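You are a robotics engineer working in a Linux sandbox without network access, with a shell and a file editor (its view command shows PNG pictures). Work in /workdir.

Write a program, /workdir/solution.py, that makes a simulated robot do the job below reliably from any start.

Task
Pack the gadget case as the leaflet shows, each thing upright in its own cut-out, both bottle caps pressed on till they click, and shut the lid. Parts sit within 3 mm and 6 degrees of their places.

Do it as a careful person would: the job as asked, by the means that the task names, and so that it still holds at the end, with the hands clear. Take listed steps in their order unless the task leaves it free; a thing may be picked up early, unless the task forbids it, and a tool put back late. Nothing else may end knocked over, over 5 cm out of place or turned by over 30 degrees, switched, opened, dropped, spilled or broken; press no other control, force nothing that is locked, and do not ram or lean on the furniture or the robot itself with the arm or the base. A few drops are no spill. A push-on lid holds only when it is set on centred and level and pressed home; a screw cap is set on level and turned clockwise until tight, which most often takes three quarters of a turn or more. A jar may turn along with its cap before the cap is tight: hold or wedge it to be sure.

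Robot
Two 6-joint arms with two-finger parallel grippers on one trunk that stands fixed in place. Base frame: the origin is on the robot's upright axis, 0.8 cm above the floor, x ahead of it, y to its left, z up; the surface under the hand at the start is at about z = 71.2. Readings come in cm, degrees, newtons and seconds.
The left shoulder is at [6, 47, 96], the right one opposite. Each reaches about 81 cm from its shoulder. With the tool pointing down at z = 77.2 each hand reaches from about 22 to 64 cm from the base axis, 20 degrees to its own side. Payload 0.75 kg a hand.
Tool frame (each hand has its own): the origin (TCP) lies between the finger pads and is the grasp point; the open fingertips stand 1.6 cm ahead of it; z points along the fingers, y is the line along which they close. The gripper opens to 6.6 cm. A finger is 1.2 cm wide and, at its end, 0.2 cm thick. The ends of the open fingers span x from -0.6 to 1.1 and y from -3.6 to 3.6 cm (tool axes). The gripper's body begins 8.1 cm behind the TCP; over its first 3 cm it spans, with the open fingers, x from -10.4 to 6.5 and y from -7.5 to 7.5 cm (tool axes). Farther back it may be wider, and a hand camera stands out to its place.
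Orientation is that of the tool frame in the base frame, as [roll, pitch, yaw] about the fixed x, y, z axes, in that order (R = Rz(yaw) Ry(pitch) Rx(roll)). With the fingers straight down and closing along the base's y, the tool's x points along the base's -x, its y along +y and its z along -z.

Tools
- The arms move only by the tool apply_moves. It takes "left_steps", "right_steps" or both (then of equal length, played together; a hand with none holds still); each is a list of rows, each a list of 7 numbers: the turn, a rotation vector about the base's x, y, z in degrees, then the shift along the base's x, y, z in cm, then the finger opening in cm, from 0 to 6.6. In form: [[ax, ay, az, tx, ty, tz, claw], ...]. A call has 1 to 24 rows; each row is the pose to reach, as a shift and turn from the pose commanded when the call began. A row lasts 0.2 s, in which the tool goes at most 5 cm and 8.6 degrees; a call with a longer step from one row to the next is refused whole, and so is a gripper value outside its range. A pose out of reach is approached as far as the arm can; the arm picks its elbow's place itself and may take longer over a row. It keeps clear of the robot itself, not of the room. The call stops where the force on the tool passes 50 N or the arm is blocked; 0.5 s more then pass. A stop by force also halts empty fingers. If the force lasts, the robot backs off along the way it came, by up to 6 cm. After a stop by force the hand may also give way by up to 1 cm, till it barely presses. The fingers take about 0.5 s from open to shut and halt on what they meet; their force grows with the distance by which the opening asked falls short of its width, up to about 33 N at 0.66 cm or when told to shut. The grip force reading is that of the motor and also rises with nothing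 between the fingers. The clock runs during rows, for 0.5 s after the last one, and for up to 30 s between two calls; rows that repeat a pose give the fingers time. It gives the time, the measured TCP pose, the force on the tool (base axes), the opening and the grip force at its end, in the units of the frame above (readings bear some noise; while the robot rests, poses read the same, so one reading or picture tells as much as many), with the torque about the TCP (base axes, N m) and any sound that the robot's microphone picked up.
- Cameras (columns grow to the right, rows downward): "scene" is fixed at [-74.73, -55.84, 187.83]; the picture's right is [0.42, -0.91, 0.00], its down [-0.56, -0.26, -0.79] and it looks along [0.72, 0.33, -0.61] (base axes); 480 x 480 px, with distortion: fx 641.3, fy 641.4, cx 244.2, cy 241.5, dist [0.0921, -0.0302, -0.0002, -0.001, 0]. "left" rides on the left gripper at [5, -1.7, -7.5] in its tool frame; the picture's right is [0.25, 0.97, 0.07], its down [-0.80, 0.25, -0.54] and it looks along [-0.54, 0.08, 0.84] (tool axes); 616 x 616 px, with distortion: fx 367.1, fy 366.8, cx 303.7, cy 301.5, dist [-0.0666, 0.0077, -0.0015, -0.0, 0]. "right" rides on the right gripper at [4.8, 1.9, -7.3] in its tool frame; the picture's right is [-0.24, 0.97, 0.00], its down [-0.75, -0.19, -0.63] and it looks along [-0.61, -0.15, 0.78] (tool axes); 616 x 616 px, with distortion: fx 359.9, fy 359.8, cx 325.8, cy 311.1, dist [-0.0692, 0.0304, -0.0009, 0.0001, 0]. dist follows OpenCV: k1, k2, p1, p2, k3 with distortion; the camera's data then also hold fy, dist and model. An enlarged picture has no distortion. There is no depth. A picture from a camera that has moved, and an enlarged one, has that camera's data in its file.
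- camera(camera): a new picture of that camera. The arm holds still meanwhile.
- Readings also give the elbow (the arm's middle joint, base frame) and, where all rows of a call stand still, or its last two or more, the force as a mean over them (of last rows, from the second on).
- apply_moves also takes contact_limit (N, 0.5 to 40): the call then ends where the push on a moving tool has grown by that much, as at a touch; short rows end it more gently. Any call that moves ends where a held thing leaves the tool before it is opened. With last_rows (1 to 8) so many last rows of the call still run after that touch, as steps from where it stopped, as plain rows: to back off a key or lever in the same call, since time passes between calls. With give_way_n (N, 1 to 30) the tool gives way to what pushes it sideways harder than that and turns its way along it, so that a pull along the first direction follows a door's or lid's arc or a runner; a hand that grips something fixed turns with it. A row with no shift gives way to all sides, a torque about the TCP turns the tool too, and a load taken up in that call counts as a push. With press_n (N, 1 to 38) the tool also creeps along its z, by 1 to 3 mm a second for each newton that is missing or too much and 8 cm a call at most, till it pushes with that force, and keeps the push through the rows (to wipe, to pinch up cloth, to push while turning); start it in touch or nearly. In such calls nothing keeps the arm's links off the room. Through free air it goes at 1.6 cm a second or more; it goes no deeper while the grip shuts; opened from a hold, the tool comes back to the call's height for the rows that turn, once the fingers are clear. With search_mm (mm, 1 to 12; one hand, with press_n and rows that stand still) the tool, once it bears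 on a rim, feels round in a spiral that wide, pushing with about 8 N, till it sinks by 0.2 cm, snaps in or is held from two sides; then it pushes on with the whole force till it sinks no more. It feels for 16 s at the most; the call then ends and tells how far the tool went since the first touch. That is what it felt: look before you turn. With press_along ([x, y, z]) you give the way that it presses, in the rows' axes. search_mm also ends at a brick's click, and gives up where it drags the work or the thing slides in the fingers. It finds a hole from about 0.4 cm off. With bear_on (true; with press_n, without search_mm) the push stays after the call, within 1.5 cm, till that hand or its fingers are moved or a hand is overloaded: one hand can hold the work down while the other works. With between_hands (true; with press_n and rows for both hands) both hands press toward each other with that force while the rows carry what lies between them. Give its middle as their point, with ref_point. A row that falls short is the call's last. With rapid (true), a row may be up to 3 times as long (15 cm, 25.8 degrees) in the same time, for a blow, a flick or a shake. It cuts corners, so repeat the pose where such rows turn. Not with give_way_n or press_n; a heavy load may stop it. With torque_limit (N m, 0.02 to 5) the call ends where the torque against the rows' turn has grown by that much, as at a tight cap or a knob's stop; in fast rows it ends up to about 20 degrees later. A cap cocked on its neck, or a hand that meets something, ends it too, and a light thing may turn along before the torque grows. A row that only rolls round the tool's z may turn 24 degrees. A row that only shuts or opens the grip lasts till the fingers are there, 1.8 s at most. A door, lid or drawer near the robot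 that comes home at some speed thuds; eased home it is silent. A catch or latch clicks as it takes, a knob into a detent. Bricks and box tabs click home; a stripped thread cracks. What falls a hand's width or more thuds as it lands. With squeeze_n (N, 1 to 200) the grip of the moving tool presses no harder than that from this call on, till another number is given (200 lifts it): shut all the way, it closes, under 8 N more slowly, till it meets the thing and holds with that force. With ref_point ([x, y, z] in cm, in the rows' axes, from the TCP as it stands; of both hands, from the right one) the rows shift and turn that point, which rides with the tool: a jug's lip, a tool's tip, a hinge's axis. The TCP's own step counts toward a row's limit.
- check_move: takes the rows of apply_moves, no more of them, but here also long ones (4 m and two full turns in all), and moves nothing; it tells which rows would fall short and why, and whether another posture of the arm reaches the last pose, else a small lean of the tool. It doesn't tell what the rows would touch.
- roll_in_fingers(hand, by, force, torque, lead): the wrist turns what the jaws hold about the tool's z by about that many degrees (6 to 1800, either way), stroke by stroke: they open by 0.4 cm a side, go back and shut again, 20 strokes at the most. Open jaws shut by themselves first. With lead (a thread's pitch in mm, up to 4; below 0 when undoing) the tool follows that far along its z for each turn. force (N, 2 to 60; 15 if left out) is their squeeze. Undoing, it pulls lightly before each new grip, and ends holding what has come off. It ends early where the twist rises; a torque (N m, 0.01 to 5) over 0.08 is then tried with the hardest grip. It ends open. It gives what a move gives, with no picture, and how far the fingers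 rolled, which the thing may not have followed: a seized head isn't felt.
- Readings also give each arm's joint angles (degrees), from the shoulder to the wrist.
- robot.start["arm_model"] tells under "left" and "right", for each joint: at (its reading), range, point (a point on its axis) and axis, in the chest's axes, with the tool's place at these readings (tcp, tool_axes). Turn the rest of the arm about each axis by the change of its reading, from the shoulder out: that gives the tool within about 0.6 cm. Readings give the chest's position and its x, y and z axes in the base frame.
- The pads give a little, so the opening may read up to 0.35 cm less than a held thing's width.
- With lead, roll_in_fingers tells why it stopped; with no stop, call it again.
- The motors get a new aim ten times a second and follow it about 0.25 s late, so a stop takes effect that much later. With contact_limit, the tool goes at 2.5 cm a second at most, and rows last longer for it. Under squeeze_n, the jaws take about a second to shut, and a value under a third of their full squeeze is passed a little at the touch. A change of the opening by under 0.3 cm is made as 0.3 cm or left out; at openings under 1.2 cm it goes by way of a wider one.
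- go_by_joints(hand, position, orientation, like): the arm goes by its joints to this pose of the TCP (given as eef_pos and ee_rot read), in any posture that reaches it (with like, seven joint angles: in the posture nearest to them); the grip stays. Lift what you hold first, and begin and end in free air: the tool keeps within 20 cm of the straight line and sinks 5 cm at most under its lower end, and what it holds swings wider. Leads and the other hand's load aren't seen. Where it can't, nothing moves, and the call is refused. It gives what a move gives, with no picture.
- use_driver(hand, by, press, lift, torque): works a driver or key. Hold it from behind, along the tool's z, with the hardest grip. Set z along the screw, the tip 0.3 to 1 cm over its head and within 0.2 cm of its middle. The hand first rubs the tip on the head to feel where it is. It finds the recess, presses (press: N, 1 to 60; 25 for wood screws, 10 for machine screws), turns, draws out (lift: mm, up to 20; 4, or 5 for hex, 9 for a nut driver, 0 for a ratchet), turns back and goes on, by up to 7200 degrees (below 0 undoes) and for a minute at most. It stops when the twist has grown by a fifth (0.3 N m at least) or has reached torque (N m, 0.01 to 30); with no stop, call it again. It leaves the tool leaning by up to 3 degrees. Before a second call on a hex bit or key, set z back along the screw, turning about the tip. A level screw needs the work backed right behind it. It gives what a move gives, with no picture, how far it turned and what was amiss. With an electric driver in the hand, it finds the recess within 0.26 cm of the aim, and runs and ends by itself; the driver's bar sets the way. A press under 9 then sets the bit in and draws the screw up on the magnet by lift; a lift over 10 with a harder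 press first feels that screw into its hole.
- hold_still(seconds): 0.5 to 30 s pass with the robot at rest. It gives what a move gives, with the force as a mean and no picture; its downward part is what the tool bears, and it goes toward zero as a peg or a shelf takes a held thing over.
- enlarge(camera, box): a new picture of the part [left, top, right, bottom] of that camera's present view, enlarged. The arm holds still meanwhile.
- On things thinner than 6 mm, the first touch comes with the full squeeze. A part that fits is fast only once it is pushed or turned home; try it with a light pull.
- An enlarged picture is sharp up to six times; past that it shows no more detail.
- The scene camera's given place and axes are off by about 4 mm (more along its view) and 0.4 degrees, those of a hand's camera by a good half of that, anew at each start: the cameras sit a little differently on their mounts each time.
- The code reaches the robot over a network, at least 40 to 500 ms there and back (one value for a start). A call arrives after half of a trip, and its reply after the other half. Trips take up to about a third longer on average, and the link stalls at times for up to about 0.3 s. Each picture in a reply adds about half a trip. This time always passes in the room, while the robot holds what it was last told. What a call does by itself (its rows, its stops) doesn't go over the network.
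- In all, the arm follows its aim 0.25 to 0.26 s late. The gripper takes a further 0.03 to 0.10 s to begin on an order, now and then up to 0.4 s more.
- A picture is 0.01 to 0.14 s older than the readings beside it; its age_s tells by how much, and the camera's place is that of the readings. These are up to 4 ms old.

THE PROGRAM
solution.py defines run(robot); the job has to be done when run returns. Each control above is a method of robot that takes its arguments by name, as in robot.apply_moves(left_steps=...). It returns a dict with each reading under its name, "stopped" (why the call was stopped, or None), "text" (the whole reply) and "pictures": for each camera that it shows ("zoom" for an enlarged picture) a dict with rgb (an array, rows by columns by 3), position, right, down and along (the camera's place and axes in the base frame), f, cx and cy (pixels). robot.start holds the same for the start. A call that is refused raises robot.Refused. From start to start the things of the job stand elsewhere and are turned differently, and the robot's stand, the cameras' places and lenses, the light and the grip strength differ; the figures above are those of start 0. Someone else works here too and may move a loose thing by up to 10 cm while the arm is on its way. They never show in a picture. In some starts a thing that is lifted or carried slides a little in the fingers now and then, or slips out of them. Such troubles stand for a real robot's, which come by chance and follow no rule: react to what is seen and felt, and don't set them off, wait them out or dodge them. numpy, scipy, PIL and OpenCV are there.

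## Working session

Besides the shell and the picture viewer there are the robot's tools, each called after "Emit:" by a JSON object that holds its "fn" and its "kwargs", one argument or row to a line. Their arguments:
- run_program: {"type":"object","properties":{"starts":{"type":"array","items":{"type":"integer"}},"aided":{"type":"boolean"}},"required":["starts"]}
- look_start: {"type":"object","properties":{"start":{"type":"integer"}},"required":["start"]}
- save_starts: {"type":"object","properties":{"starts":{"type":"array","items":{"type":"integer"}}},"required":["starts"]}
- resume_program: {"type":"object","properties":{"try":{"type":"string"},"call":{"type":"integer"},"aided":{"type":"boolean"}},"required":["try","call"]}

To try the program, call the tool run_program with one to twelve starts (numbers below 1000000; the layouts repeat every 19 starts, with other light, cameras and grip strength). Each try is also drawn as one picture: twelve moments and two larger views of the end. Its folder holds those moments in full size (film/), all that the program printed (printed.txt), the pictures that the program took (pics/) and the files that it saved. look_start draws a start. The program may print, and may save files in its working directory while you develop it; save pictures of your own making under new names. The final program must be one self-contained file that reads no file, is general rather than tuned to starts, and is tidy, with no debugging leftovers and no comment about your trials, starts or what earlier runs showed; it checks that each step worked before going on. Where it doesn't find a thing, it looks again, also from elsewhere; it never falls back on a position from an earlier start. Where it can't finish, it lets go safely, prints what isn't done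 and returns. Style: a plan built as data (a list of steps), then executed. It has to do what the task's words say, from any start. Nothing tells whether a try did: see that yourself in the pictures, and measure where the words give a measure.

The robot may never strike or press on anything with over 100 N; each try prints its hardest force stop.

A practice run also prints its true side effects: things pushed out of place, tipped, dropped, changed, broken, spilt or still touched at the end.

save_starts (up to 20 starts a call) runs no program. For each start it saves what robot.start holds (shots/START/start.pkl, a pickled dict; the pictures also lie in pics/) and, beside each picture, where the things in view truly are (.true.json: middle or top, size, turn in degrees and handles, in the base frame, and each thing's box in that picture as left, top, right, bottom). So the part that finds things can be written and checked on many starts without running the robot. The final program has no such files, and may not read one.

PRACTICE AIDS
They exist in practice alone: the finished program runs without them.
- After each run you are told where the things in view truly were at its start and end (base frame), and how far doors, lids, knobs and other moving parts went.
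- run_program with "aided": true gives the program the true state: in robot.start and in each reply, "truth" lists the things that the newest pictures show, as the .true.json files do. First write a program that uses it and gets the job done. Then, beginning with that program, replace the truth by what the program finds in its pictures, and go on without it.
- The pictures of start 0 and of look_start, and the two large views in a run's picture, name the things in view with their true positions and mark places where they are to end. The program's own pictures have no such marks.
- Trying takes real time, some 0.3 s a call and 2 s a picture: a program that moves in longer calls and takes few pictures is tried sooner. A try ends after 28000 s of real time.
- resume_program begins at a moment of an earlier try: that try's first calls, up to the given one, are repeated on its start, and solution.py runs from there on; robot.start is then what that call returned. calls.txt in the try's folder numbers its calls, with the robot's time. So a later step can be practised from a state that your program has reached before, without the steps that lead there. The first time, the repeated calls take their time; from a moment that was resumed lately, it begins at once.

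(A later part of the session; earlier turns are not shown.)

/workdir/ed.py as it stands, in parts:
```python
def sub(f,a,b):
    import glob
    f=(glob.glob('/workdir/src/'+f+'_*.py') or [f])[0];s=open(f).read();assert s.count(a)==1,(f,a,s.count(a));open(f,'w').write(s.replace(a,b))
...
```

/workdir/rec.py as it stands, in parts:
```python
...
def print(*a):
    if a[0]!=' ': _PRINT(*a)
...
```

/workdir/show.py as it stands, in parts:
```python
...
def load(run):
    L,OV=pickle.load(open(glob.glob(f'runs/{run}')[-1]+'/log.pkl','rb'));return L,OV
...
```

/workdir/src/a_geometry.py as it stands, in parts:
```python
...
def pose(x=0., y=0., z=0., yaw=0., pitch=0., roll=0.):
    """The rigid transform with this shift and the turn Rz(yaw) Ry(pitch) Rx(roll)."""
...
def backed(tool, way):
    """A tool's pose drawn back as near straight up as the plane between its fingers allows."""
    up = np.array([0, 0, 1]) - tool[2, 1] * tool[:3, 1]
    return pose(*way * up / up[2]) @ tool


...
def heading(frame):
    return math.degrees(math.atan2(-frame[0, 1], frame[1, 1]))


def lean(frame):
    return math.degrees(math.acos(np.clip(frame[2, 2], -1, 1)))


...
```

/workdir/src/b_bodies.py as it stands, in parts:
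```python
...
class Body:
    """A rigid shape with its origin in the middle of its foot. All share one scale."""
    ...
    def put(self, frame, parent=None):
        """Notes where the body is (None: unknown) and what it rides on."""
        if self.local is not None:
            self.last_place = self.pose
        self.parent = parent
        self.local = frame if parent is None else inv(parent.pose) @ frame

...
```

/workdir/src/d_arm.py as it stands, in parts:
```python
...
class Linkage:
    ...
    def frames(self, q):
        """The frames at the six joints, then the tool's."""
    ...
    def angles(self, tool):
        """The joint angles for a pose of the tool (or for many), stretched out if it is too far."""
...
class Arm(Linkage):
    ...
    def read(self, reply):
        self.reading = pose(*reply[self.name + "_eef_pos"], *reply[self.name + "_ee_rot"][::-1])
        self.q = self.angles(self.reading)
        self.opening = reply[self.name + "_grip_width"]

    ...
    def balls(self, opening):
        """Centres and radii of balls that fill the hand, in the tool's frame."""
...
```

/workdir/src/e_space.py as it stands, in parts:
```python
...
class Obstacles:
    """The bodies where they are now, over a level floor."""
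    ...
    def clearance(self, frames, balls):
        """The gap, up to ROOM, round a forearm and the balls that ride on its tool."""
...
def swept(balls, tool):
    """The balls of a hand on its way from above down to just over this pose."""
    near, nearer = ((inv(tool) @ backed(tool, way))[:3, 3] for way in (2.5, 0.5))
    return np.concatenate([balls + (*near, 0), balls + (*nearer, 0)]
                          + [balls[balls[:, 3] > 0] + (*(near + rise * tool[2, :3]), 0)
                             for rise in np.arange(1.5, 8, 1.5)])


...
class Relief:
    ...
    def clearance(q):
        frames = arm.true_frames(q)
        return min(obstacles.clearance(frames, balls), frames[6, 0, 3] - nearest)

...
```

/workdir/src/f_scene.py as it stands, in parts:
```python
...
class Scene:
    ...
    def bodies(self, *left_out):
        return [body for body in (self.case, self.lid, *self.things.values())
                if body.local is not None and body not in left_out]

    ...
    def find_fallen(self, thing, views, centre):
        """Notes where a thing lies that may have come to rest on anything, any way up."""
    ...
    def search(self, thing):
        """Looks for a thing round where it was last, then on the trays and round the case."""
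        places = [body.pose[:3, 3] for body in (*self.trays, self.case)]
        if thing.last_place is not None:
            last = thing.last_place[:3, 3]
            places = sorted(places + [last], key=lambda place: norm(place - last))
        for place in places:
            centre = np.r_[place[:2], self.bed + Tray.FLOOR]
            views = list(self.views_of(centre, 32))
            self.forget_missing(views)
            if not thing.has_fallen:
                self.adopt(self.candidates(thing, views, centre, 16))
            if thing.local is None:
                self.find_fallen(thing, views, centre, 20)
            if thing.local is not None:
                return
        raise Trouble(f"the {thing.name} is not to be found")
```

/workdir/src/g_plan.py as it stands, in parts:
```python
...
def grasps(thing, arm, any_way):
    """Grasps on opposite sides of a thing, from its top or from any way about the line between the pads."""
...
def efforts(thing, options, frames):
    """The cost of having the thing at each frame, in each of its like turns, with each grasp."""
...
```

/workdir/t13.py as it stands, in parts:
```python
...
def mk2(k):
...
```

```bash
cd /workdir && cat src/g_plan.py src/h_job.py src/z_run.py; cat t13.py t22.py off.py
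```

```text
# ---------------------------------------------------------------- choosing grasps and stops

# tool: the tool's pose in the thing's frame.
Grasp = namedtuple("Grasp", "arm tool width")
RELAY_COST = 3.


def grasps(thing, arm, any_way):
    """Grasps on opposite sides of a thing, from its top or from any way about the line between the pads."""
    points = thing.handle.points
    low, high = points[:, 2].min(), points[:, 2].max()
    height = 1.05 if thing.seat.holder.colour else max(thing.seat.depth + 0.8, low + 0.85, high - 1.2)
    yaws = (0,) if thing.is_round else (0, 90, 180, 270)
    sides = [(pose(z=height * thing.scale, yaw=yaw), range(-55, 56, 5)) for yaw in yaws]
    if any_way:
        turns = [pose(yaw=yaw) for yaw in yaws] + (FACES[3:5] if len(thing.solids) == 1 else [])
        sides += [(pose(z=(low + high) / 2 * thing.scale) @ turn, range(0, 360, 15)) for turn in turns]
    found = []
    for side, tilts in sides:
        length, width, _ = np.ptp(points @ side[:3, :3], axis=0) * thing.scale
        shifts = (-0.2 * length, 0, 0.2 * length) if length > 5 else (0,)
        found += [Grasp(arm, side @ pose(shift, pitch=180 + tilt) @ pose(*-Fingers.PAD), width)
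                  for shift in shifts for tilt in tilts if width < WIDE_OPEN - 0.75]
    return found


def efforts(thing, options, frames):
    """The cost of having the thing at each frame, in each of its like turns, with each grasp."""
    turned = frames[:, None] @ np.array([pose(yaw=yaw) for yaw in thing.same])
    floors = (frames[:, 2, :3] @ thing.points.T * thing.scale + frames[:, 2, 3:]).min(1)[:, None]
    costs = np.full(turned.shape[:2] + (len(options),), np.inf)
    for k, (arm, tool, width) in enumerate(options):
        tools = turned @ tool
        tilt = np.degrees(np.arccos(np.clip(-tools[..., 2, 2], -1, 1)))
        fine = (tilt < 56) & (tools[..., 2, :] @ (*BRACKET[:3], 1) > floors + BRACKET[3] - 0.2)
        spare = np.minimum(*(leeway(arm.solve_roughly(raised(tools[fine], z))) for z in (0, 9))) - 3
        sight = (tool @ arm.mount)[:3, 3]
        blind = math.exp(-(norm(sight[:2]) / 2.5) ** 2) * (2 if thing.size[2] > 0.7 * thing.size[0] else 0.3)
        awkward = blind + max(0, 2 * (width - 5)) + 0.5 * norm(moved(tool, Fingers.PAD)[:2])
        costs[fine, k] = np.where(spare > 0, (tilt[fine] / 30) ** 2 + np.exp(-abs(spare) / 3) + awkward, np.inf)
    return costs


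def relay_stops(scene, thing, faces):
    """Level places that bear the thing on these faces and have room for it: on the trays or the case."""
    relief, back = Relief(scene, thing), inv(scene.case.sized(scene.case.pose))
    highest = widened(relief.height + relief.gap, 0.6 / relief.CELL)
    bearing = relief.height * relief.is_firm

    def spots(body, spacing, counts, turn):
        frame = back @ body.sized(body.pose)
        points = moved(frame, spacing * np.array(list(product(*(range(-n, n + 1) for n in (*counts, 0))))))
        return [(x, y, heading(frame) + yaw) for x, y, _ in points for yaw in range(0, 360, turn)]

    places = spots(scene.case, 0.6, (16, 22), 15) + [spot for tray in scene.trays for spot in spots(tray, 1.5, (9, 9), 15)]
    np.random.default_rng(0).shuffle(places)
    places = [spot for body in (*scene.case.family()[1:], thing) for spot in spots(body, 0, (0, 0), 45)] + places
    ways, stops = np.exp(1j * np.radians(np.arange(0, 360, 15))), []

    @cache
    def footprint(length, width, radius, yaw):
        outline = moved(pose(yaw=yaw), ring((length, width), radius, 0))[:, :2] * 0.98 / relief.CELL
        area = np.zeros((161, 161), np.uint8)
        for share, value in ((1, 1), (1 - 0.5 / min(length, width), 2)):
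            cv2.fillConvexPoly(area, np.int32(share * outline + 80.5), value)
        rows, columns = np.array(np.nonzero(area)) - 80
        return (rows * len(highest) + columns, area[area > 0] == 2,
                relief.CELL * (np.outer(columns, ways.real) + np.outer(rows, ways.imag)))

    for face in faces:
        low, high = (f(moved(face, thing.points), 0) for f in (np.min, np.max))
        length, width, _ = high - low
        rolls = thing.is_round and lean(face) > 45
        margin, found = min(1., 0.28 * min(length, width)), []
        for x, y, yaw in places:
            cells, sole, spans = footprint(length, width, length * (thing.is_round and not rolls), yaw)
            cells = cells + relief.cells(np.array([x, y]))
            rest = highest.take(cells, mode="clip").max()
            if 0.5 < rest < 1.2 or rest > 6:
                continue
            borne = sole & (bearing.take(cells, mode="clip") > rest - 0.05)
            if (borne == sole).all() or not rolls and spans[borne].max(0, initial=0).min() > margin:
                stop = Stop(scene.case, pose(x, y, rest, yaw) @ pose(*-(low + high)[:2] / 2, -low[2]) @ face, 0.)
                found.append(stop if rest > 1 else Stop(None, stop.pose, 0.3))
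                if len(found) * len(faces) >= (400 if thing.is_round else 1200):
                    break
        stops += found
    return stops


def crowding(scene, stop):
    """The cost of leaving a thing at a stop for a while: it has to be on a tray, away from the others."""
    if stop.holder or lean(stop.pose) > 5:
        return np.inf
    return sum(8 * math.exp(-(norm(thing.middle - stop.pose[:3, 3]) / 7) ** 2)
               for thing in scene.loose())


def best_way(scene, thing, whim, aside=False):
    """The cost of the way to the thing's seat, or aside, and its first move: a grasp or, if it is held, a stop.

    The way may pass stops where the thing is taken anew. Whim lets other ways have a turn."""
    obstacles, is_upright = scene.obstacles(Tray.FLOOR, thing), not thing.has_fallen or thing.is_soft

    @cache
    def hand(arm, opening):
        return arm.balls(min(WIDE_OPEN, opening))

    def check(stop, turn, option):
        arm, tool, width = options[option]
        tool = stops[stop].pose @ pose(yaw=thing.same[turn]) @ tool
        balls = swept(hand(arm, width + (0.5 if stop == 1 else 1.2)), tool)
        gap = obstacles.clearance(arm.frames(arm.angles(tool)), balls)
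        costs[stop, turn, option] += np.inf if gap < 0.2 - 0.15 * whim else max(0, 10 * (0.5 - gap))
        checked[stop, turn, option], table[stop, option] = True, costs[stop, :, option].min()

    attempts = [([], RELAY_COST + 1), (FACES[:1], 100 if is_upright else 12)]
    for faces, limit in attempts + ([] if is_upright else [(FACES[:2 if thing.is_round else 5], 100)]):
        options = [grasp for arm in scene.arms for grasp in grasps(thing, arm, len(faces) > 1)]
        options += [Grasp(thing.parent, inv(thing.local), thing.parent.opening)] if thing.is_held else []
        stops = [Stop(None, thing.pose, 0), thing.seat] + (relay_stops(scene, thing, faces) if faces else [])
        finish = np.array([crowding(scene, stop) if aside else 0 if stop is thing.seat else np.inf for stop in stops])
        costs = efforts(thing, options, np.array([stop.pose for stop in stops]))
        costs += whim * scene.random.random(len(options))
        # Held by its tab's thin side, the insert is too short to come to rest on the posts.
        costs[1, :, [thing.is_soft and option.width < 2 for option in options]] = np.inf
        checked = np.zeros(costs.shape, bool)
        if thing.is_held:
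            costs[0], costs[0, 0, -1], checked[0] = np.inf, 0, True
        table = costs.min(1)
        for _ in range(400):
            total, visits = cheapest_chain(table, finish)
            if total > limit:
                break
            visits = [(stop, costs[stop, :, option].argmin(), option) for stop, option in visits]
            if all(checked[visit] for visit in visits):
                stop, turn, option = visits[thing.is_held]
                turn = pose(yaw=thing.same[turn])
                if thing.is_held:
                    return total, stops[stop]._replace(local=stops[stop].local @ turn)
                return total, options[option]._replace(tool=turn @ options[option].tool)
            for stop, turn, option in (visit for visit in visits if not checked[visit]):
                check(stop, turn, option)
                if costs[stop, turn, option] == np.inf:
                    others = np.argwhere(~checked[stop] & np.isfinite(costs[stop]))
                    for other in others[np.argsort(abs(others - (turn, option)).sum(1))[:20 if stop < 2 else 0]]:
                        check(stop, *other)
    return np.inf, None


def cheapest_chain(table, finish):
    """The cost and the visits (stop, grasp) of the best way from stop 0 to one where it may finish."""
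    stops, options = map(np.arange, table.shape)
    total, rounds = finish, []
    for _ in range(4):
        onward = np.r_[np.inf, np.minimum(finish, total + RELAY_COST)[1:]]
        left = (table + onward[:, None]).argmin(0)
        rest = table[left, options] + onward[left]
        taken = (table + rest).argmin(1)
        total = table[stops, taken] + rest[taken]
        rounds.append((taken, left, onward == finish))
    stop, visits = 0, []
    for taken, left, ends in reversed(rounds):
        option = taken[stop]
        visits += [(stop, option), (left[option], option)]
        stop = left[option]
        if ends[stop]:
            break
    return total[0], visits


def best_touch(scene, points):
    """An arm and a turn of its tool, as upright as can be, that take the fingertips to the points."""
    turns = np.array([pose(yaw=yaw, pitch=tilt) @ pose(yaw=spin) @ FINGERS_DOWN @ pose(*-Fingers.TIP)
                      for yaw, tilt, spin in product(range(0, 360, 20), range(0, 56, 4), range(0, 360, 45))])
    places = np.array([pose(*point) for point in (*points, points[0] + (0, 0, 4))])
    spare = np.array([leeway(arm.solve_roughly(places @ turns[:, None])).min(1) for arm in scene.arms]) - 3
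    costs = 8 * (1 + turns[:, 2, 2]) + np.exp(-spare / 3)
    obstacles = scene.obstacles(Tray.FLOOR)
    for side, k in sorted(np.argwhere(spare > 0), key=lambda index: costs[tuple(index)]):
        arm, tool = scene.arms[side], raised(places[0], 1) @ turns[k]
        if obstacles.clearance(arm.frames(arm.angles(tool)), swept(arm.balls(0), tool)) > 0.4:
            return arm, turns[k]
    raise Trouble("no arm reaches there to press")
# ---------------------------------------------------------------- handling the things

PUSHES = (3, 9, 15, 21, 27, 33, 39, 45, 51)
LID_DRAWN = 52


class Packer:
    """Carries out the steps of the plan."""

    def __init__(self, robot):
        self.scene, self.whim = Scene(robot), 0.

    def look_round(self):
        scene = self.scene
        for arm in scene.arms:
            arm.take_aim(max(2, 100 - arm.reading[2, 3]))
        for arm in scene.arms:
            arm.swing(scene.home(arm))
        scene.survey()

    def perch(self, arm, tool):
        """Goes to above a pose of the tool, just over the tops of the things, and looks."""
        rise = max(3, self.scene.bed + TALLEST + ROOM - arm.lowest(tool))
        self.scene.travel(arm, arm.solve(raised(tool, rise)))
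        return arm.look()

    def pick_up(self, thing, grasp):
        scene, arm = self.scene, grasp.arm
        arm.claw = min(WIDE_OPEN, grasp.width + 1.3 - min(0.7, self.whim) * scene.random.random())
        planned = thing.pose @ grasp.tool

        def goal_in(view):
            if not scene.shows(view, thing):
                thing.put(None)
                raise Trouble(f"the {thing.name} is not where it was")
            if thing.is_packed or norm(untwist(inv(planned) @ thing.pose @ grasp.tool)[3:]) > 0.3:
                raise Trouble(f"the {thing.name} lies another way than it seemed")
            return thing.pose @ grasp.tool

        goal = goal_in(self.perch(arm, planned))
        hover = thing.at(thing.handle.points)[:, 2].max() + 0.9 - arm.lowest(goal)
        arm.glide(backed(goal, hover))
        goal = goal_in(arm.look())
        arm.glide(backed(goal, hover - 0.3), goal, speed=4)
        arm.grip(0, 7 if thing.is_soft else 200)
        if not -0.6 - thing.is_soft < arm.opening - grasp.width < 0.2:
            arm.grip(grasp.width + 1.3)
            raise Trouble(f"the fingers did not close on the {thing.name}")
        pads = pose(*Fingers.PAD)
        miss = untwist(inv(arm.pose @ pads) @ goal @ pads) * (1, 0, 1, 0, 1, 0)
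        arm.load, arm.hold = thing, pads @ twist(miss) @ inv(grasp.tool @ pads)
        thing.put(arm.pose @ arm.hold, arm)

    def set_down(self, thing, stop):
        scene, arm = self.scene, thing.parent
        is_seat, hover = stop.depth > 0.5, stop.depth * Body.scale + 0.8

        def goal(x=0., y=0., z=0.):
            return pose(*scene.case.pose[:3, :3] @ (x, y, z)) @ stop.pose @ inv(thing.local)

        def take_in(view):
            is_seen = scene.shows_load(view)
            if stop.holder:
                scene.check_case(view)
            return is_seen

        def stir(x, y):
            turn = np.linspace(0, 4 * math.pi, 23)
            circles = np.sqrt(np.sin(turn / 4)) * np.exp(1j * turn)
            arm.follow(arm.path([goal(x * at.real, y * at.imag, -0.1) for at in circles]), arm.push)

        is_seen = take_in(self.perch(arm, goal()))
        arm.glide(goal(z=hover), speed=5)
        if not (take_in(arm.look()) or is_seen or self.whim > 1):
            raise Trouble(f"the {thing.name} is not seen in the fingers")
        arm.heard_click = False
        arm.glide(goal(z=hover - 0.4), goal(z=-0.1), speed=2.5, push=3 if is_seat and not thing.is_soft else 1)
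        if is_seat and (thing.is_soft or (thing.pose - stop.pose)[2, 3] > 0.35):
            stir(0.25, 0.5 if thing.is_soft else 0.25)
        high = (thing.pose - stop.pose)[2, 3]
        if high > max(0.5, stop.depth - 1.1) and not arm.heard_click:
            arm.glide(goal(z=hover))
            raise Trouble(f"the {thing.name} stays {high:.1f} cm too high")
        arm.load = None
        thing.put(stop.pose, stop.holder)
        arm.grip(arm.opening + (2 if thing.is_soft else 0.8))
        self.inspect(arm, thing, is_seat)

    def inspect(self, arm, thing, is_seat=True):
        """Draws the hand back from a thing, and sees where it is and whether that is its seat."""
        scene = self.scene
        thing.has_clicked |= arm.heard_click and is_seat
        arm.glide(raised(arm.pose, max(4, scene.bed + TALLEST + ROOM - arm.lowest(arm.pose))), speed=6)
        if thing.has_clicked:
            return
        view = arm.look()
        if thing.parent:
            scene.check_case(view)
        expected = thing.pose
        if not scene.shows(view, thing) or is_seat and not thing.is_packed:
            thing.put(expected)
            scene.examine(thing)

    def press(self, body, point, pushes):
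        """Presses shut fingers on a point of a body, ever harder, till something clicks."""
        scene = self.scene
        arm, turn = best_touch(scene, [body.at(point)])
        arm.claw, arm.heard_click = 0., False
        scene.check_case(self.perch(arm, pose(*body.at(point)) @ turn))
        tool = pose(*body.at(point)) @ turn
        arm.glide(raised(tool, 0.8))
        for push in pushes:
            arm.glide(raised(tool, min(0, (arm.pose - tool)[2, 3]) - 0.1), speed=2, push=push)
            if arm.heard_click:
                break
        return arm

    def carry(self, thing, aside=False):
        """Makes the next move on a thing's way to its seat, or aside; tells whether there is one."""
        move = best_way(self.scene, thing, self.whim, aside)[1]
        if move:
            (self.set_down if thing.is_held else self.pick_up)(thing, move)
        return bool(move)

    def make_room(self, thing):
        """Takes up the nearest other thing that stands close by."""
        def distance(other):
            return norm(skin(other, other.pose)[:, None, :2] - skin(thing, thing.pose)[:, :2], axis=2).min()

        if not any(distance(other) < 7 and self.carry(other, aside=True)
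                   for other in sorted(self.scene.loose(thing), key=lambda other: distance(other) - other.size[2] / 2)):
            raise Trouble(f"no arm can take the {thing.name} to its place")

    def advance(self, thing):
        """Takes a thing one move nearer to its seat, once all the others are in order."""
        scene = self.scene
        held = next((arm.load for arm in scene.arms if arm.load), None)
        missing = [other for other in (thing, *scene.things.values()) if other.local is None]
        if held:
            if not (held is thing and self.carry(thing) or self.carry(held, aside=True)):
                raise Trouble(f"there is no place for the {held.name}")
        elif missing:
            scene.search(missing[0])
        elif thing.is_stuck and scene.random.random() < 0.7:
            self.inspect(self.press(thing, thing.size * (0, 0, 1), (3, 8, 14)), thing)
        elif not (any(scene.is_in_case(other) and self.carry(other, aside=True) for other in scene.loose(thing))
                  or self.carry(thing)):
            self.make_room(thing)

    def persist(self, act, is_done):
        """Acts till the work is done, in a new way after each trouble."""
        self.whim, reason = 0., "it does not stay so"
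        for _ in range(30):
            if not is_done() and self.whim < 3:
                try:
                    act()
                except Trouble as trouble:
                    self.whim, reason = self.whim + 0.3, trouble
        if not is_done():
            raise Trouble(reason)

    def pack(self, *names):
        """Packs things in this order, but those last that need a relay or are hemmed in."""
        things = [self.scene.things[name] for name in names]
        while rest := [thing for thing in things if not thing.is_packed]:
            cost = cache(lambda thing: 0 if thing.local is None else best_way(self.scene, thing, 0)[0])
            thing = next((thing for limit in (RELAY_COST + 1, np.inf) for thing in rest
                          if len(rest) > 1 and cost(thing) < limit), rest[0])
            self.persist(lambda: self.advance(thing), lambda: thing.is_packed)

    def press_home(self, name):
        cap = self.scene.things[name]

        def act():
            if cap.is_packed:
                self.inspect(self.press(cap, cap.size * (0, 0, 1), PUSHES), cap)
            else:
                self.advance(cap)

        self.persist(act, lambda: cap.is_packed and cap.has_clicked)

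    def pull_lid(self):
        """Pinches a side wall of the open lid and draws it forward."""
        scene, lid = self.scene, self.scene.lid

        def tool(arm, angle, back=0.):
            point = moved(lid.sized(lid.opened(scene.case, angle)), np.array([-13.5, 13.2 * arm.side, 1]))
            return pose(*point, heading(scene.case.pose), -82) @ FINGERS_DOWN @ pose(*-Fingers.PAD - (0, 0, back))

        angles = lid.angle + (LID_DRAWN - lid.angle) * eased(20)
        arm = max(scene.arms, key=lambda arm: 20 * self.whim * scene.random.random()
                  + min(leeway(arm.solve(tool(arm, angle))) for angle in angles))
        arm.claw = 2.5
        scene.travel(arm, arm.solve(tool(arm, lid.angle, 5)))
        fit = scene.sight(lid, arm.look(), lid.pose, 0.3, 1)
        if fit.match < SURE or abs(untwist(inv(lid.pose) @ fit.pose)[1]) > 0.7:
            raise Trouble("the lid is not where it was")
        arm.glide(tool(arm, lid.angle), speed=4)
        arm.grip(0, 7)
        arm.follow(arm.path([tool(arm, angle) for angle in angles]))
        arm.grip(2)
        arm.glide(tool(arm, LID_DRAWN, 8), speed=5)
        lid.turn_to(scene.case, LID_DRAWN)

    def lower_lid(self):
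        """Eases the half shut lid down with the fingertips on its top."""
        scene, lid = self.scene, self.scene.lid
        spot = np.array([-16.5, math.copysign(7, scene.case.pose[1, 3]), 3.8])
        points = [moved(lid.sized(lid.opened(scene.case, angle)), spot)
                  for angle in np.linspace(lid.angle + 3, 2, 22)]
        arm, turn = best_touch(scene, points)
        arm.claw = 0.
        scene.travel(arm, arm.solve(raised(pose(*points[0]), 3) @ turn))
        arm.glide(pose(*points[0]) @ turn)
        arm.heard_click = False
        arm.follow(arm.path([pose(*point) @ turn for point in points]))
        arm.glide(raised(arm.pose, 4))
        lid.has_clicked |= arm.heard_click

    def shut_lid(self):
        scene, lid = self.scene, self.scene.lid

        def act():
            arm = scene.arms[int(scene.case.pose[1, 3] < 0)]
            scene.check_lid(arm)
            if lid.angle > LID_DRAWN + 15:
                self.pull_lid()
            elif lid.angle > 6:
                self.lower_lid()
            elif not lid.has_clicked:
                arm = self.press(lid, np.array([-17, 2 * arm.side, 3.8]), PUSHES)
                arm.glide(raised(arm.pose, 4))
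                lid.has_clicked = arm.heard_click
                scene.check_lid(arm)

        self.persist(act, lambda: lid.has_clicked and lid.angle <= 6)

    def stand_clear(self):
        for arm in self.scene.arms:
            self.scene.travel(arm, self.scene.home(arm))

    def let_go(self):
        """Sets down what is held, on a tray or else where the hand is, and stands clear."""
        scene = self.scene
        for arm in scene.arms:
            with suppress(Trouble):
                self.persist(lambda: self.carry(arm.load, aside=True), lambda: not arm.load)
            with suppress(Trouble):
                if arm.load:
                    frame = arm.load.pose
                    turn = pose(*-frame[:3, 3]) @ frame
                    rest = Relief(scene, arm.load).resting_heights(turn, frame[None, :3, 3])[0]
                    arm.glide(raised(arm.pose, rest - frame[2, 3]), speed=3, push=1)
                    arm.load.put(arm.load.pose)
                    arm.load = None
                    arm.grip(arm.opening + 1)
        self.persist(self.stand_clear, lambda: all(abs(arm.q - scene.home(arm)).max() < 5 for arm in scene.arms))
# ---------------------------------------------------------------- the plan

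PLAN = [
    (Packer.look_round,),
    (Packer.pack, "battery bank", "mouse", "folding charger", "fast charger"),
    (Packer.pack, "mist bottle", "adaptor", "cologne", "flashlight", "lip balm"),
    (Packer.pack, "blue cap"),
    (Packer.press_home, "blue cap"),
    (Packer.pack, "gold cap"),
    (Packer.press_home, "gold cap"),
    (Packer.pack, "insert"),
    (Packer.pack, "earbud case", "mint tin", "card reader", "cable reel"),
    (Packer.shut_lid,),
    (Packer.stand_clear,),
]


def run(robot):
    packer = Packer(robot)
    for done, (action, *names) in enumerate(PLAN):
        try:
            action(packer, *names)
        except (Trouble, robot.Refused) as trouble:
            print(f"Stopped because {trouble}. Not done:")
            for action, *names in PLAN[done:]:
                print(" ", action.__name__.replace("_", " "), ", ".join(names))
            with suppress(Trouble, robot.Refused):
                packer.let_go()
            return
from dev import *
import re,sys,time,os
ORDER=['battery bank','mouse','folding charger','fast charger','mist bottle','adaptor','cologne','flashlight','lip balm','blue cap','gold cap','insert','earbud case','mint tin','card reader','cable reel']
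def mk(run):
    D=cached(run);start=pickle.load(open(f'shots/{run.split("start")[1]}/start.pkl','rb'));S=Scene(type('R',(),dict(start=start)));Body.scale=D['scale'];S.calibration.values[1]=D['bed'];S.case.put(D['case']);S.lid.put(S.lid.opened(S.case,105),S.case)
    f=f'cache/found_{run}.pkl'
    if not os.path.exists(f):
        vs=list(D['SV']);S.view_from=lambda *a:vs.pop(0);S.calibrate=lambda a:0
        for v in vs: v.arm=type('A',(),dict(camera=lambda q,c=v.camera:c))
        S.survey();pickle.dump(({n:t.pose for n,t in S.things.items()},S.trays),open(f,'wb'))
    P,S.trays=pickle.load(open(f,'rb'))
    for n in P: S.things[n].put(P[n])
    return S
def mk2(k):
    T={}
    for f in glob.glob(f'shots/{k}/pics/*.true.json'):
        J=json.load(open(f));J=J['things'] if isinstance(J,dict) else J
        T.update({TN.get(t['name'],t['name']):t for t in J})
    S=Scene(type('R',(),dict(start=pickle.load(open(f'shots/{k}/start.pkl','rb')))));C=tpose(T['case']);Body.scale=T['case']['size'][0]/26.8;S.calibration.values[1]=C[2,3];S.case.put(C);S.lid.put(S.lid.opened(S.case,105),S.case)
    for n,t in S.things.items(): t.put(tpose(T[n]) if n in T else pose(0,-60)@C)
    for sd in(1,-1): S.trays.append(np.concatenate([moved(t.sized(t.pose),t.points) for n,t in S.things.items() if n in T and (t.pose-C)[1,3]*sd>0]))
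    S.hulls=S.trays;S.trays=[]
    for h,sd in zip(S.hulls,(1,-1)):
        yaw=heading(S.case.pose) if sd>0 else (heading(S.insert.pose)+90)%180-90;p=moved(pose(yaw=-yaw),h);lo,hi=p.min(0)-.8,p.max(0)+.8
        S.trays.append(Tray(pose(yaw=yaw)@pose(*(lo+hi)[:2]/2,S.bed),*(hi-lo)[:2],sd))
    S.absent=[n for n in S.things if n not in T];return S

def shuffle(S,rnd):
    """another layout: things at random places in the trays' hulls"""
    T=[t for t in S.things.values() if t is not S.insert];back=inv(S.case.pose)
    def rect(t,f,m): return ((float(f[0,3]),float(f[1,3])),tuple(float(x) for x in t.size[:2]*t.scale+m),heading(f))
    done=[rect(S.insert,S.insert.pose,1.6)]
    for t in sorted(T,key=lambda t:-t.size[0]*t.size[1]):
        for k in range(5000):
            tr=S.hulls[rnd.integers(2)];h=cv2.convexHull(np.float32(tr[:,:2]));p=rnd.uniform(tr.min(0),tr.max(0));f=pose(p[0],p[1],S.bed+Tray.FLOOR,rnd.uniform(0,360));r=rect(t,f,1.6)
            if cv2.pointPolygonTest(h,(float(p[0]),float(p[1])),True)>t.size[:2].min()/2 and not any(cv2.rotatedRectangleIntersection(r,d)[0] for d in done): break
        t.put(f);done.append(r)
    S.absent=[]
class Dry(Packer):
    def __init__(s,S): s.scene,s.whim,s.out=S,0,[]
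    def pick_up(s,t,g):
        a=g.arm;T=t.pose@g.tool;s.out.append('%s:%s%d'%(t.name[:3],a.name[0].upper(),round(180-lean(T))));a.q=a.solve(T);a.opening=g.width;t.put(t.pose,a);a.load=t
    def set_down(s,t,st):
        t.parent.load=None;t.put(st.pose);s.out[-1]+='>%d'%round(180-lean(st.pose@inv(s.last))) if 0 else ''
        if st.depth>.5: t.parent,t.local=t.seat.holder,t.seat.local
        else: s.out[-1]+=('t' if st.holder is None else 'c')+('_' if lean(st.pose)>5 else '')
if __name__=='__main__':
  for run in eval(sys.argv[1]):
    S=mk2(run%19);t0=time.time();P=Dry(S)
    if run>=19: shuffle(S,np.random.default_rng(run))
    for n in S.absent: t=S.things[n];t.put(pose(30,0,S.bed+.27));t.put(min(relay_stops(S,t,FACES[:1]),key=lambda st:crowding(S,st)).pose)
    for names in (ORDER[:4],ORDER[4:9],ORDER[9:10],ORDER[10:11],ORDER[11:12],ORDER[12:]):
        try: P.pack(*names)
        except Trouble as e:
            P.out.append('FAIL(%s)'%e)
            for n in names: t=S.things[n];t.parent,t.local=t.seat.holder,t.seat.local
            for a in S.arms: a.load=None
    print(run,S.case.pose[:2,3].round(),'%.0fs'%(time.time()-t0),len(P.out),' '.join(o for k,o in enumerate(P.out) if 'FAIL' in o or re.search('[45]\\d',o) or sum(x[:3]==o[:3] for x in P.out)>2 or o[-1]=='t' and P.out[k+1][:3]!=o[:3]),flush=True)
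from t13 import *
def why(run,name):
    S=mk2(run%19)
    if run>=19: shuffle(S,np.random.default_rng(run))
    row=next(r for r in (ORDER[:4],ORDER[4:9],ORDER[9:10],ORDER[10:11],ORDER[11:12],ORDER[12:]) if name in r)
    for n in ORDER[:ORDER.index(row[-1])+1]:
        if n!=name: t=S.things[n];t.parent,t.local=t.seat.holder,t.seat.local
    t=S.things[name];op=[g for a in S.arms for g in grasps(t,a,False)];c=efforts(t,op,np.array([t.pose,t.seat.pose]));ob=S.obstacles(TRAY_FLOOR,t)
    print(run,name,t.pose[:2,3],round(heading(t.pose)),'scale %.2f'%Body.scale,'case',S.case.pose[:2,3],heading(S.case.pose),S.absent)
    for s,F in enumerate((t.pose,t.seat.pose)):
        o=[]
        for j,k in np.argwhere(np.isfinite(c[s])):
            a,tool,w=op[k];T=F@pose(yaw=t.same[j])@tool
            o.append(([round(float(ob.clearance(a.frames(a.angles(backed(T,z))),a.balls(min(6.6,w+(1.2,.5)[s])))),2) for z in(.5,3)],a.name[0],int(k),round(180-lean(T))))
        o.sort(key=lambda x:-min(x[0]));print('  ',('pick','seat')[s],len(o),'ok',sorted({x[2] for x in o if min(x[0])>.2})[:40],o[:3])
if __name__=='__main__':
    for a in sys.argv[1:]: r,n=a.split(':');why(int(r),next(x for x in ORDER if x.startswith(n)))
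"""offline scene from a recorded run: scene(run,n) at checkpoint n; rview(S,L,n) a recorded view"""
from show import *
def scene(run,n=None):
    run=run.replace('_','_start');L,OV=load(run);ST=pickle.load(open(f'runs/{run}/states.pkl','rb'));n=max(k for k in ST if n is None or k<=n)
    Body_scale,v,A,trays,angle,B=pickle.loads(ST[n][1])
    while 'left_eef_pos' not in L[n][2]: n-=1
    start={**L[n][2],'pictures':{c:{**p,'rgb':cv2.imdecode(p['png'],1)} for c,p in L[0][2]['pictures'].items()}}
    S=Scene(type('R',(),dict(start=start)));Body.scale=Body_scale;S.trays=trays;S.lid.angle=angle;S.calibration.values=v[:62]
    for a,x in zip(S.arms,A): a.mount,a.errors,a.aim,a.claw=x
    S.case.put(B['case'][0]);S.lid.put(B['lid'][0],S.case)
    for k,t in S.things.items():
        if k in B:
            t.put(B[k][0]);t.has_clicked=B[k][2]
            if B[k][1]: t.parent,t.local=t.seat.holder,t.seat.local
    return S,L
def rview(S,L,n):
    a=S.arms[L[n][1]['camera']=='right'];m=n
    while not isinstance(L[m][2],dict) or 'left_eef_pos' not in L[m][2]: m-=1
    a.read(L[m][2]);a.robot=type('R',(),dict(camera=lambda camera:{'pictures':{camera:picture(L,n)}}));v=a.look();v.n=n;return v
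```

```bash
cd /workdir && cat ed.py show.py dev.py n.sh tr.py; sed -n 1,16p src/d_arm.py; python - <<'E'
from ed import *
sub('f','self.find_fallen(thing, views, centre, 20)','self.find_fallen(thing, views, centre)')
s=open('t22.py').read()
s=s.replace('TRAY_FLOOR','Tray.FLOOR').replace("[round(float(ob.clearance(a.frames(a.angles(backed(T,z))),a.balls(min(6.6,w+(1.2,.5)[s])))),2) for z in(.5,3)]","[round(float(o_.clearance(a.frames(a.angles(T)),swept(a.balls(min(6.6,w+(1.2,.5)[s])),T))),2) for o_ in (ob,Obstacles(S.bodies(t),S.bed+.27))]")
open('t22.py','w').write(s)
E
python t22.py 0:mou
```

```text
def sub(f,a,b):
    import glob
    f=(glob.glob('/workdir/src/'+f+'_*.py') or [f])[0];s=open(f).read();assert s.count(a)==1,(f,a,s.count(a));open(f,'w').write(s.replace(a,b))
def between(f,a,z,b):
    import glob
    f=(glob.glob('/workdir/src/'+f+'_*.py') or [f])[0];s=open(f).read();assert s.count(a)==1,(f,a,s.count(a));i=s.index(a);j=s.index(z,i+1) if z else len(s);open(f,'w').write(s[:i]+b+s[j:])
# show.py RUN n1 n2 .. [s=400] [c=3] [z=name]  : recorded pictures with their fits
import sys
from dev import *
def load(run):
    L,OV=pickle.load(open(glob.glob(f'runs/{run}')[-1]+'/log.pkl','rb'));return L,OV
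def picture(L,n):
    p=dict(list(L[n][2]['pictures'].values())[0]);p['rgb']=cv2.imdecode(p['png'],1);return p
def overlay(L,OV,n,size=400,zoom=None):
    v=View(picture(L,n),np.eye(4));c=np.array(v.rgb.shape[:2])/2;h=c[0];F=OV.get(n,[])
    best={}
    for f in F:
        if f[0] not in best or f[1]>=best[f[0]][1]: best[f[0]]=f
    for f in best.values():
        if zoom and zoom in f[0] and len(f[2]): u=f[2].clip(0,616);c=(u.min(0)+u.max(0))/2;h=np.ptp(u,axis=0).max()*.9+10
    k=size/2/h;M=np.array([[-k,0,k*c[0]+size/2],[0,-k,k*c[1]+size/2]])
    im=cv2.warpAffine((255*(v.rgb/255)**.75).astype(np.uint8),M,(size,size),flags=cv2.INTER_CUBIC)
    for f in best.values():
        for u in f[2]@M[:,:2].T+M[:,2]:
            if abs(u).max()<1e4: cv2.circle(im,tuple((u*16).astype(int)),9,(0,255,0) if f[1]>.5 else (255,0,0),-1,cv2.LINE_AA,4)
    return lab(im,f'{n}{L[n][1]["camera"][0]}')
if __name__=='__main__':
    kw=dict(a.split('=') for a in sys.argv[1:] if '=' in a);ims=[]
    for a in sys.argv[1:]:
        if '=' in a: continue
        if '_' in a: L,OV=load(a.replace('_','_start'));continue
        lo,hi=(a.split('-')*2)[:2]
        ims+=[overlay(L,OV,n,int(kw.get('s',400)),kw.get('z')) for n in range(int(lo),min(int(hi)+1,len(L))) if L[n][0]=='camera']
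    mont(ims,int(kw.get('c',3)),'tmp/a.png')
import glob
from util import *
import geo
for f in sorted(glob.glob('/workdir/src/[a-y]_*.py')): exec(compile(open(f).read(),f,'exec'))
np.set_printoptions(precision=3,suppress=True,linewidth=170)
TN={'mini battery bank':'battery bank','travel mouse':'mouse','cologne bottle':'cologne','travel adaptor':'adaptor','mini flashlight':'flashlight','body mist bottle':'mist bottle','cologne cap':'gold cap','mist cap':'blue cap','foam insert':'insert','gadget case':'case'}
def tpose(t): return pose(*t['centre'][:2],t['foot_top_z'][0],t['yaw']+90)
def draw(v,items,crop=None,size=300,gamma=.7):
    """items: (body,pose,others)"""
    E=[(b.edges(T,v.eye,o),T) for b,T,o in items]
    if crop:
        uv=v.project(items[0][0].sized(items[0][1]),np.concatenate([s.points for s in items[0][0].solids])).clip(0,len(v.rgb));c=(uv.min(0)+uv.max(0))/2;h=np.ptp(uv,axis=0).max()/2*crop+4
    else: c=np.array(v.rgb.shape[:2])/2;h=c[0]
    k=size/2/h;M=np.array([[-k,0,k*c[0]+size/2],[0,-k,k*c[1]+size/2]])
    im=cv2.warpAffine((255*(v.rgb/255)**gamma*(1-(1-v.open[...,None])*[.25,.25,0])).astype(np.uint8),M,(size,size),flags=cv2.INTER_CUBIC)
    for e,T in E:
        for u,s,w in zip(v.project(T,e.points)@M[:,:2].T+M[:,2],e.side,e.weight):
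            if abs(u).max()<1e4: cv2.circle(im,tuple((u*16).astype(int)),14,(0,255,0) if w<.5 else (255,0,255) if s==0 else (255,0,0),-1,cv2.LINE_AA,4)
    return im
def setup(run,fn,cn):
    P=pics(run);th=make_things();case=make_case(th);arms={}
    for h,sd in(('left',1),('right',-1)):
        Ms=[]
        for p in P:
            if p['cam']==h and p['kind']!='zoom' and p['n'] in fn:
                M=inv(geo.toolpose(p['st'],h))@geo.campose(p);f=View(p,M).fit(Fingers(p['st'][h+'_grip_width']),np.eye(4),spread(np.eye(4),.3,.05,M));Ms.append((f.match,inv(f.pose)@M))
        arms[h]=Linkage(sd,max(Ms,key=lambda m:m[0])[1])
    cal=Calibration(list(arms.values()));an=None
    def view(p):
        a=arms[p['cam']];q=a.angles(geo.toolpose(p['st'],p['cam']));C=a.camera(q)
        nominal=geo.toolpose(p['st'],p['cam'])@inv(geo.toolpose(first[p['cam']]['st'],p['cam']))@geo.campose(first[p['cam']])
        v=View(p,C@inv(nominal)@geo.campose(p) if p['kind']=='zoom' else C);v.cover(C@inv(a.mount),Fingers(p['st'][p['cam']+'_grip_width']).solids,5);v.q=q;v.n=p['n'];return v
    first={p['cam']:p for p in P if p['n']==0}
    for p in P:
        if p['n'] in cn and p['kind'] in arms:
            v=view(p);T=tpose(p['truth']['gadget case']);a=arms[p['cam']]
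            f=v.fit(case,T,spread(T,.7,2.5,a.true_frames(v.q)[5]));an=an or cal.new_anchor(f.pose);pre=untwist(inv(cal.anchored(an))@f.pose)
            cal.add(a,v.q,f,an);print(p['n'],'%.2f'%f.match,pre[:3].round(2),np.degrees(pre[3:]).round(2),cal.values[[0,1,-3,-2,-1]].round(3))
    case.put(cal.anchored(an))
    return P,th,case,arms,cal,view
def cached(run):
    D=pickle.load(open(f'cache/cache_{run}.pkl','rb'))
    for k in('CV','SV'):
        vs=[]
        for d in D[k]:
            v=View.__new__(View);v.__dict__=d;v.open=np.float32(v.open);v.tones=cv2.transform(np.float32(v.rgb),OPPONENT);vs.append(v)
        D[k]=vs
    D['true']=(D['T']['case']['size'][0]+D['T']['case']['size'][1])/46;Body.scale=D['scale'];return D
RUNS=['009_start0','009_start3']+['010_start%d'%k for k in(1,4,5,6,8,10,11,13,16,18)]
#!/bin/sh
# n.sh 011_4 from to [grep]
awk -F'[][]' -v a=$2 -v b=$3 '$2>=a && $2<=b' runs/$(echo $1|sed s/_/_start/)/notes.txt | grep -E "${4:-.}" | sed -E 's/ +/ /g; s/\[ /[/g; s/ \]/]/g; s/-0\.([] ])/0\1/g; s/([0-9])\.([] ])/\1\2/g; s/([^0-9])0\./\1./g; s/ fit v[0-9]+//; s/ miss//'
import sys
from show import *
L,OV=load(sys.argv[1].replace('_','_start'));last={}
for n in range(int(sys.argv[2]),min(len(L),int(sys.argv[3])+1)):
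    if isinstance(L[n][2],dict):
        for t in L[n][2].get('truth',[]):
            s=(t.get('centre'),t.get('yaw'),t.get('tilt'))
            if any(k in t['name'] for k in sys.argv[4:]) and last.get(t['name'])!=s: last[t['name']]=s;print(n,L[n][0][:3],t['name'][:12],*s)
# ---------------------------------------------------------------- the arms

UPPER_ARM, ELBOW_BEND, FOREARM, HAND = 30.585, 11.227, 30., 19.974
JOINT_RANGE = np.array([(-170, -100, 21, -170, 5, -172), (170, 68.5, 170, 170, 122, 172)])
FINGERS_DOWN = pose(pitch=180)
WIDE_OPEN = 6.6
# The ball (x, y, z, radius) that fills the bracket on the back of the hand.
BRACKET = (-8, 0, -12.7, 3.6)
# How far readings are apt to be off. Joints: offsets, give per N m, play (degrees);
# then twists of the shoulder's stand and of the camera's mount.
ERROR_SIZES = np.r_[0.6, 1, 1, 2, 2, 2, 0, 0.2, 0.3, 1.5, 1.5, 2, 0, 0, 0, 0.4, 0.4, 0.4,
                    0.4, 0.4, 0.4, 0.005, 0.005, 0, 0.08, 0.08, 0.08, 0.004, 0.004, 0.004]


class Linkage:
    """An arm's geometry, both as it is read and as it truly stands."""
0 mouse [67.6 39.4] 114 scale 0.96 case [50.7  5.5] -16.0 ['blue cap']
   pick 19 ok [] [([-0.46, 1.6], 'l', 97, 30), ([-0.48, 1.6], 'l', 75, 25), ([-1.33, 1.6], 'l', 74, 30)]
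   seat 93 ok [7, 8, 9, 30, 31, 53, 106, 128, 129, 145, 146, 147, 168, 169, 191, 244, 266, 267] [([0.37, 0.37], 'l', 9, 10), ([0.37, 0.37], 'r', 147, 10), ([0.33, 0.33], 'l', 8, 15)]
```

View /workdir/start0/pics/000_scene.png

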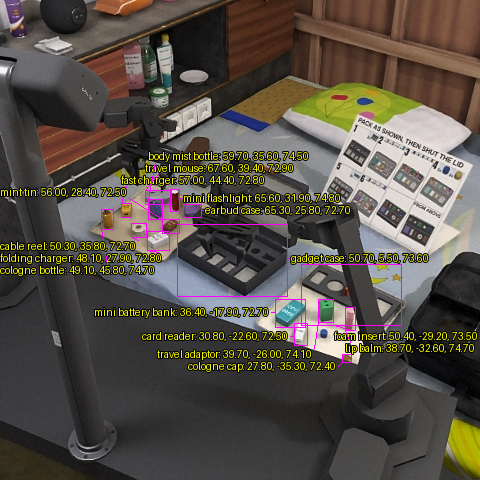

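```bash
cd /workdir && cat t24.py; cat > t25.py <<'E'
from t22 import *
S=mk2(0)
for tr in S.trays: print(tr.pose[:3,3],heading(tr.pose),tr.solids[0].points.max(0))
t=S.things['mouse'];op=[g for a in S.arms for g in grasps(t,a,False)];c=efforts(t,op,np.array([t.pose]))
for j,k in np.argwhere(np.isfinite(c[0])):
    a,tool,w=op[k];T=t.pose@tool;tr=S.trays[0];o=[]
    for s in tr.solids:
        b=Body('x',[s]);b.scale=1;b.put(tr.pose);o.append(round(Obstacles([b],0).clearance(a.frames(a.angles(T)),swept(a.balls(w+1.2),T)),2))
    print(k,round(180-lean(T)),T[:3,0],o)
E
python t25.py; python - <<'E'
import json,glob
for f in glob.glob('/workdir/shots/0/pics/*scene*.true.json'):
    J=json.load(open(f));J=J['things'] if isinstance(J,dict) else J
    for t in J: print(t['name'],t.get('centre'),t.get('size'),t.get('yaw'))
E
```

```text
from t13 import *
for run in RUNS:
    D=cached(run);start=pickle.load(open(f'shots/{run.split("start")[1]}/start.pkl','rb'));S=Scene(type('R',(),dict(start=start)));Body.scale=D['scale'];S.calibration.values[1]=D['bed'];S.case.put(D['case'])
    P,_=pickle.load(open(f'cache/found_{run}.pkl','rb'));o=[]
    for n in P: S.things[n].put(P[n])
    t0=time.time()
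    for k,a in enumerate(S.arms):
        V=D['SV'][3*k:3*k+3]
        for v in V: v.arm=a
        t=S.find_tray(V,moved(S.case.pose,np.array([-2,31.*a.side,.27])));o+=[np.ptp(t.solids[0].points,axis=0)[:2].round(1),round(heading(t.pose)-heading(S.case.pose)),(inv(S.case.pose)@t.pose)[:2,3].round(1)]
    print(run,*o,'%.1fs'%(time.time()-t0))
[57.772 34.728 71.2  ] -16.0 [13.619 12.109  0.27 ]
[ 41.296 -27.098  71.2  ] -13.0 [14.852 13.185  0.27 ]
40 30 [ 0.352 -0.791  0.5  ] [np.float64(1.6), np.float64(1.6), np.float64(1.6), np.float64(1.6), np.float64(1.6), np.float64(-3.95)]
41 35 [ 0.333 -0.748  0.574] [np.float64(1.6), np.float64(1.6), np.float64(1.6), np.float64(1.6), np.float64(1.6), np.float64(-4.42)]
42 40 [ 0.312 -0.7    0.643] [np.float64(1.6), np.float64(1.6), np.float64(1.6), np.float64(1.6), np.float64(1.6), np.float64(-4.8)]
61 20 [ 0.382 -0.858  0.342] [np.float64(1.6), np.float64(1.6), np.float64(1.6), np.float64(1.6), np.float64(1.6), np.float64(-4.0)]
62 25 [ 0.369 -0.828  0.423] [np.float64(1.6), np.float64(1.6), np.float64(1.6), np.float64(1.6), np.float64(1.6), np.float64(-4.63)]
63 30 [ 0.352 -0.791  0.5  ] [np.float64(1.6), np.float64(1.6), np.float64(1.6), np.float64(1.6), np.float64(1.6), np.float64(-5.18)]
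64 35 [ 0.333 -0.748  0.574] [np.float64(1.6), np.float64(1.6), np.float64(1.6), np.float64(1.6), np.float64(1.6), np.float64(-5.65)]
65 40 [ 0.312 -0.7    0.643] [np.float64(1.6), np.float64(1.6), np.float64(1.6), np.float64(1.6), np.float64(1.6), np.float64(-6.03)]
66 45 [ 0.288 -0.646  0.707] [np.float64(1.6), np.float64(1.6), np.float64(1.6), np.float64(1.6), np.float64(1.57), np.float64(-6.33)]
70 50 [-0.261  0.587 -0.766] [np.float64(1.6), np.float64(1.6), np.float64(1.6), np.float64(1.6), np.float64(1.6), np.float64(-6.0)]
71 45 [-0.288  0.646 -0.707] [np.float64(1.6), np.float64(1.6), np.float64(1.6), np.float64(1.6), np.float64(1.6), np.float64(-4.67)]
72 40 [-0.312  0.7   -0.643] [np.float64(1.6), np.float64(1.6), np.float64(1.6), np.float64(1.6), np.float64(1.6), np.float64(-3.46)]
73 35 [-0.333  0.748 -0.574] [np.float64(1.6), np.float64(1.6), np.float64(1.6), np.float64(1.6), np.float64(1.6), np.float64(-2.37)]
74 30 [-0.352  0.791 -0.5  ] [np.float64(1.6), np.float64(1.6), np.float64(1.6), np.float64(1.6), np.float64(1.6), np.float64(-1.33)]
75 25 [-0.369  0.828 -0.423] [np.float64(1.6), np.float64(1.6), np.float64(1.6), np.float64(1.6), np.float64(1.6), np.float64(-0.48)]
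94 45 [-0.288  0.646 -0.707] [np.float64(1.6), np.float64(1.6), np.float64(1.6), np.float64(1.6), np.float64(1.6), np.float64(-4.67)]
95 40 [-0.312  0.7   -0.643] [np.float64(1.6), np.float64(1.6), np.float64(1.6), np.float64(1.6), np.float64(1.6), np.float64(-3.44)]
96 35 [-0.333  0.748 -0.574] [np.float64(1.6), np.float64(1.6), np.float64(1.6), np.float64(1.6), np.float64(1.6), np.float64(-1.98)]
97 30 [-0.352  0.791 -0.5  ] [np.float64(1.6), np.float64(1.6), np.float64(1.6), np.float64(1.6), np.float64(1.6), np.float64(-0.46)]
gadget case [50.7, 5.5, 73.6] [25.7, 18.4, 4.8] -106.0
foam insert [50.4, -29.2, 73.5] [24.8, 9.4, 3.8] 77.0
mini battery bank [36.4, -17.9, 72.7] [4.0, 8.1, 2.3] 75.0
folding charger [48.1, 27.9, 72.8] [3.5, 5.6, 2.5] 65.0
fast charger [57.0, 44.4, 72.8] [2.7, 4.0, 2.5] -58.0
travel mouse [67.6, 39.4, 72.9] [5.0, 8.1, 2.7] 24.0
cologne bottle [49.1, 45.8, 74.7] [2.9, 2.9, 6.2] -40.0
lip balm [38.7, -32.6, 74.7] [1.8, 1.8, 6.3] 17.0
travel adaptor [39.7, -26.0, 74.1] [3.1, 3.1, 5.0] 37.0
mini flashlight [65.6, 31.9, 74.8] [2.6, 2.6, 6.5] 80.0
body mist bottle [59.7, 35.6, 74.5] [3.5, 2.1, 5.9] 74.0
earbud case [65.3, 25.8, 72.7] [4.2, 5.6, 2.3] -145.0
card reader [30.8, -22.6, 72.5] [2.1, 5.4, 1.9] -81.0
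cable reel [50.3, 35.8, 72.7] [4.2, 4.2, 2.2] -65.0
mint tin [56.0, 28.4, 72.5] [2.9, 4.8, 1.9] -100.0
cologne cap [27.8, -35.3, 72.4] [2.1, 2.1, 1.6] 114.0
```

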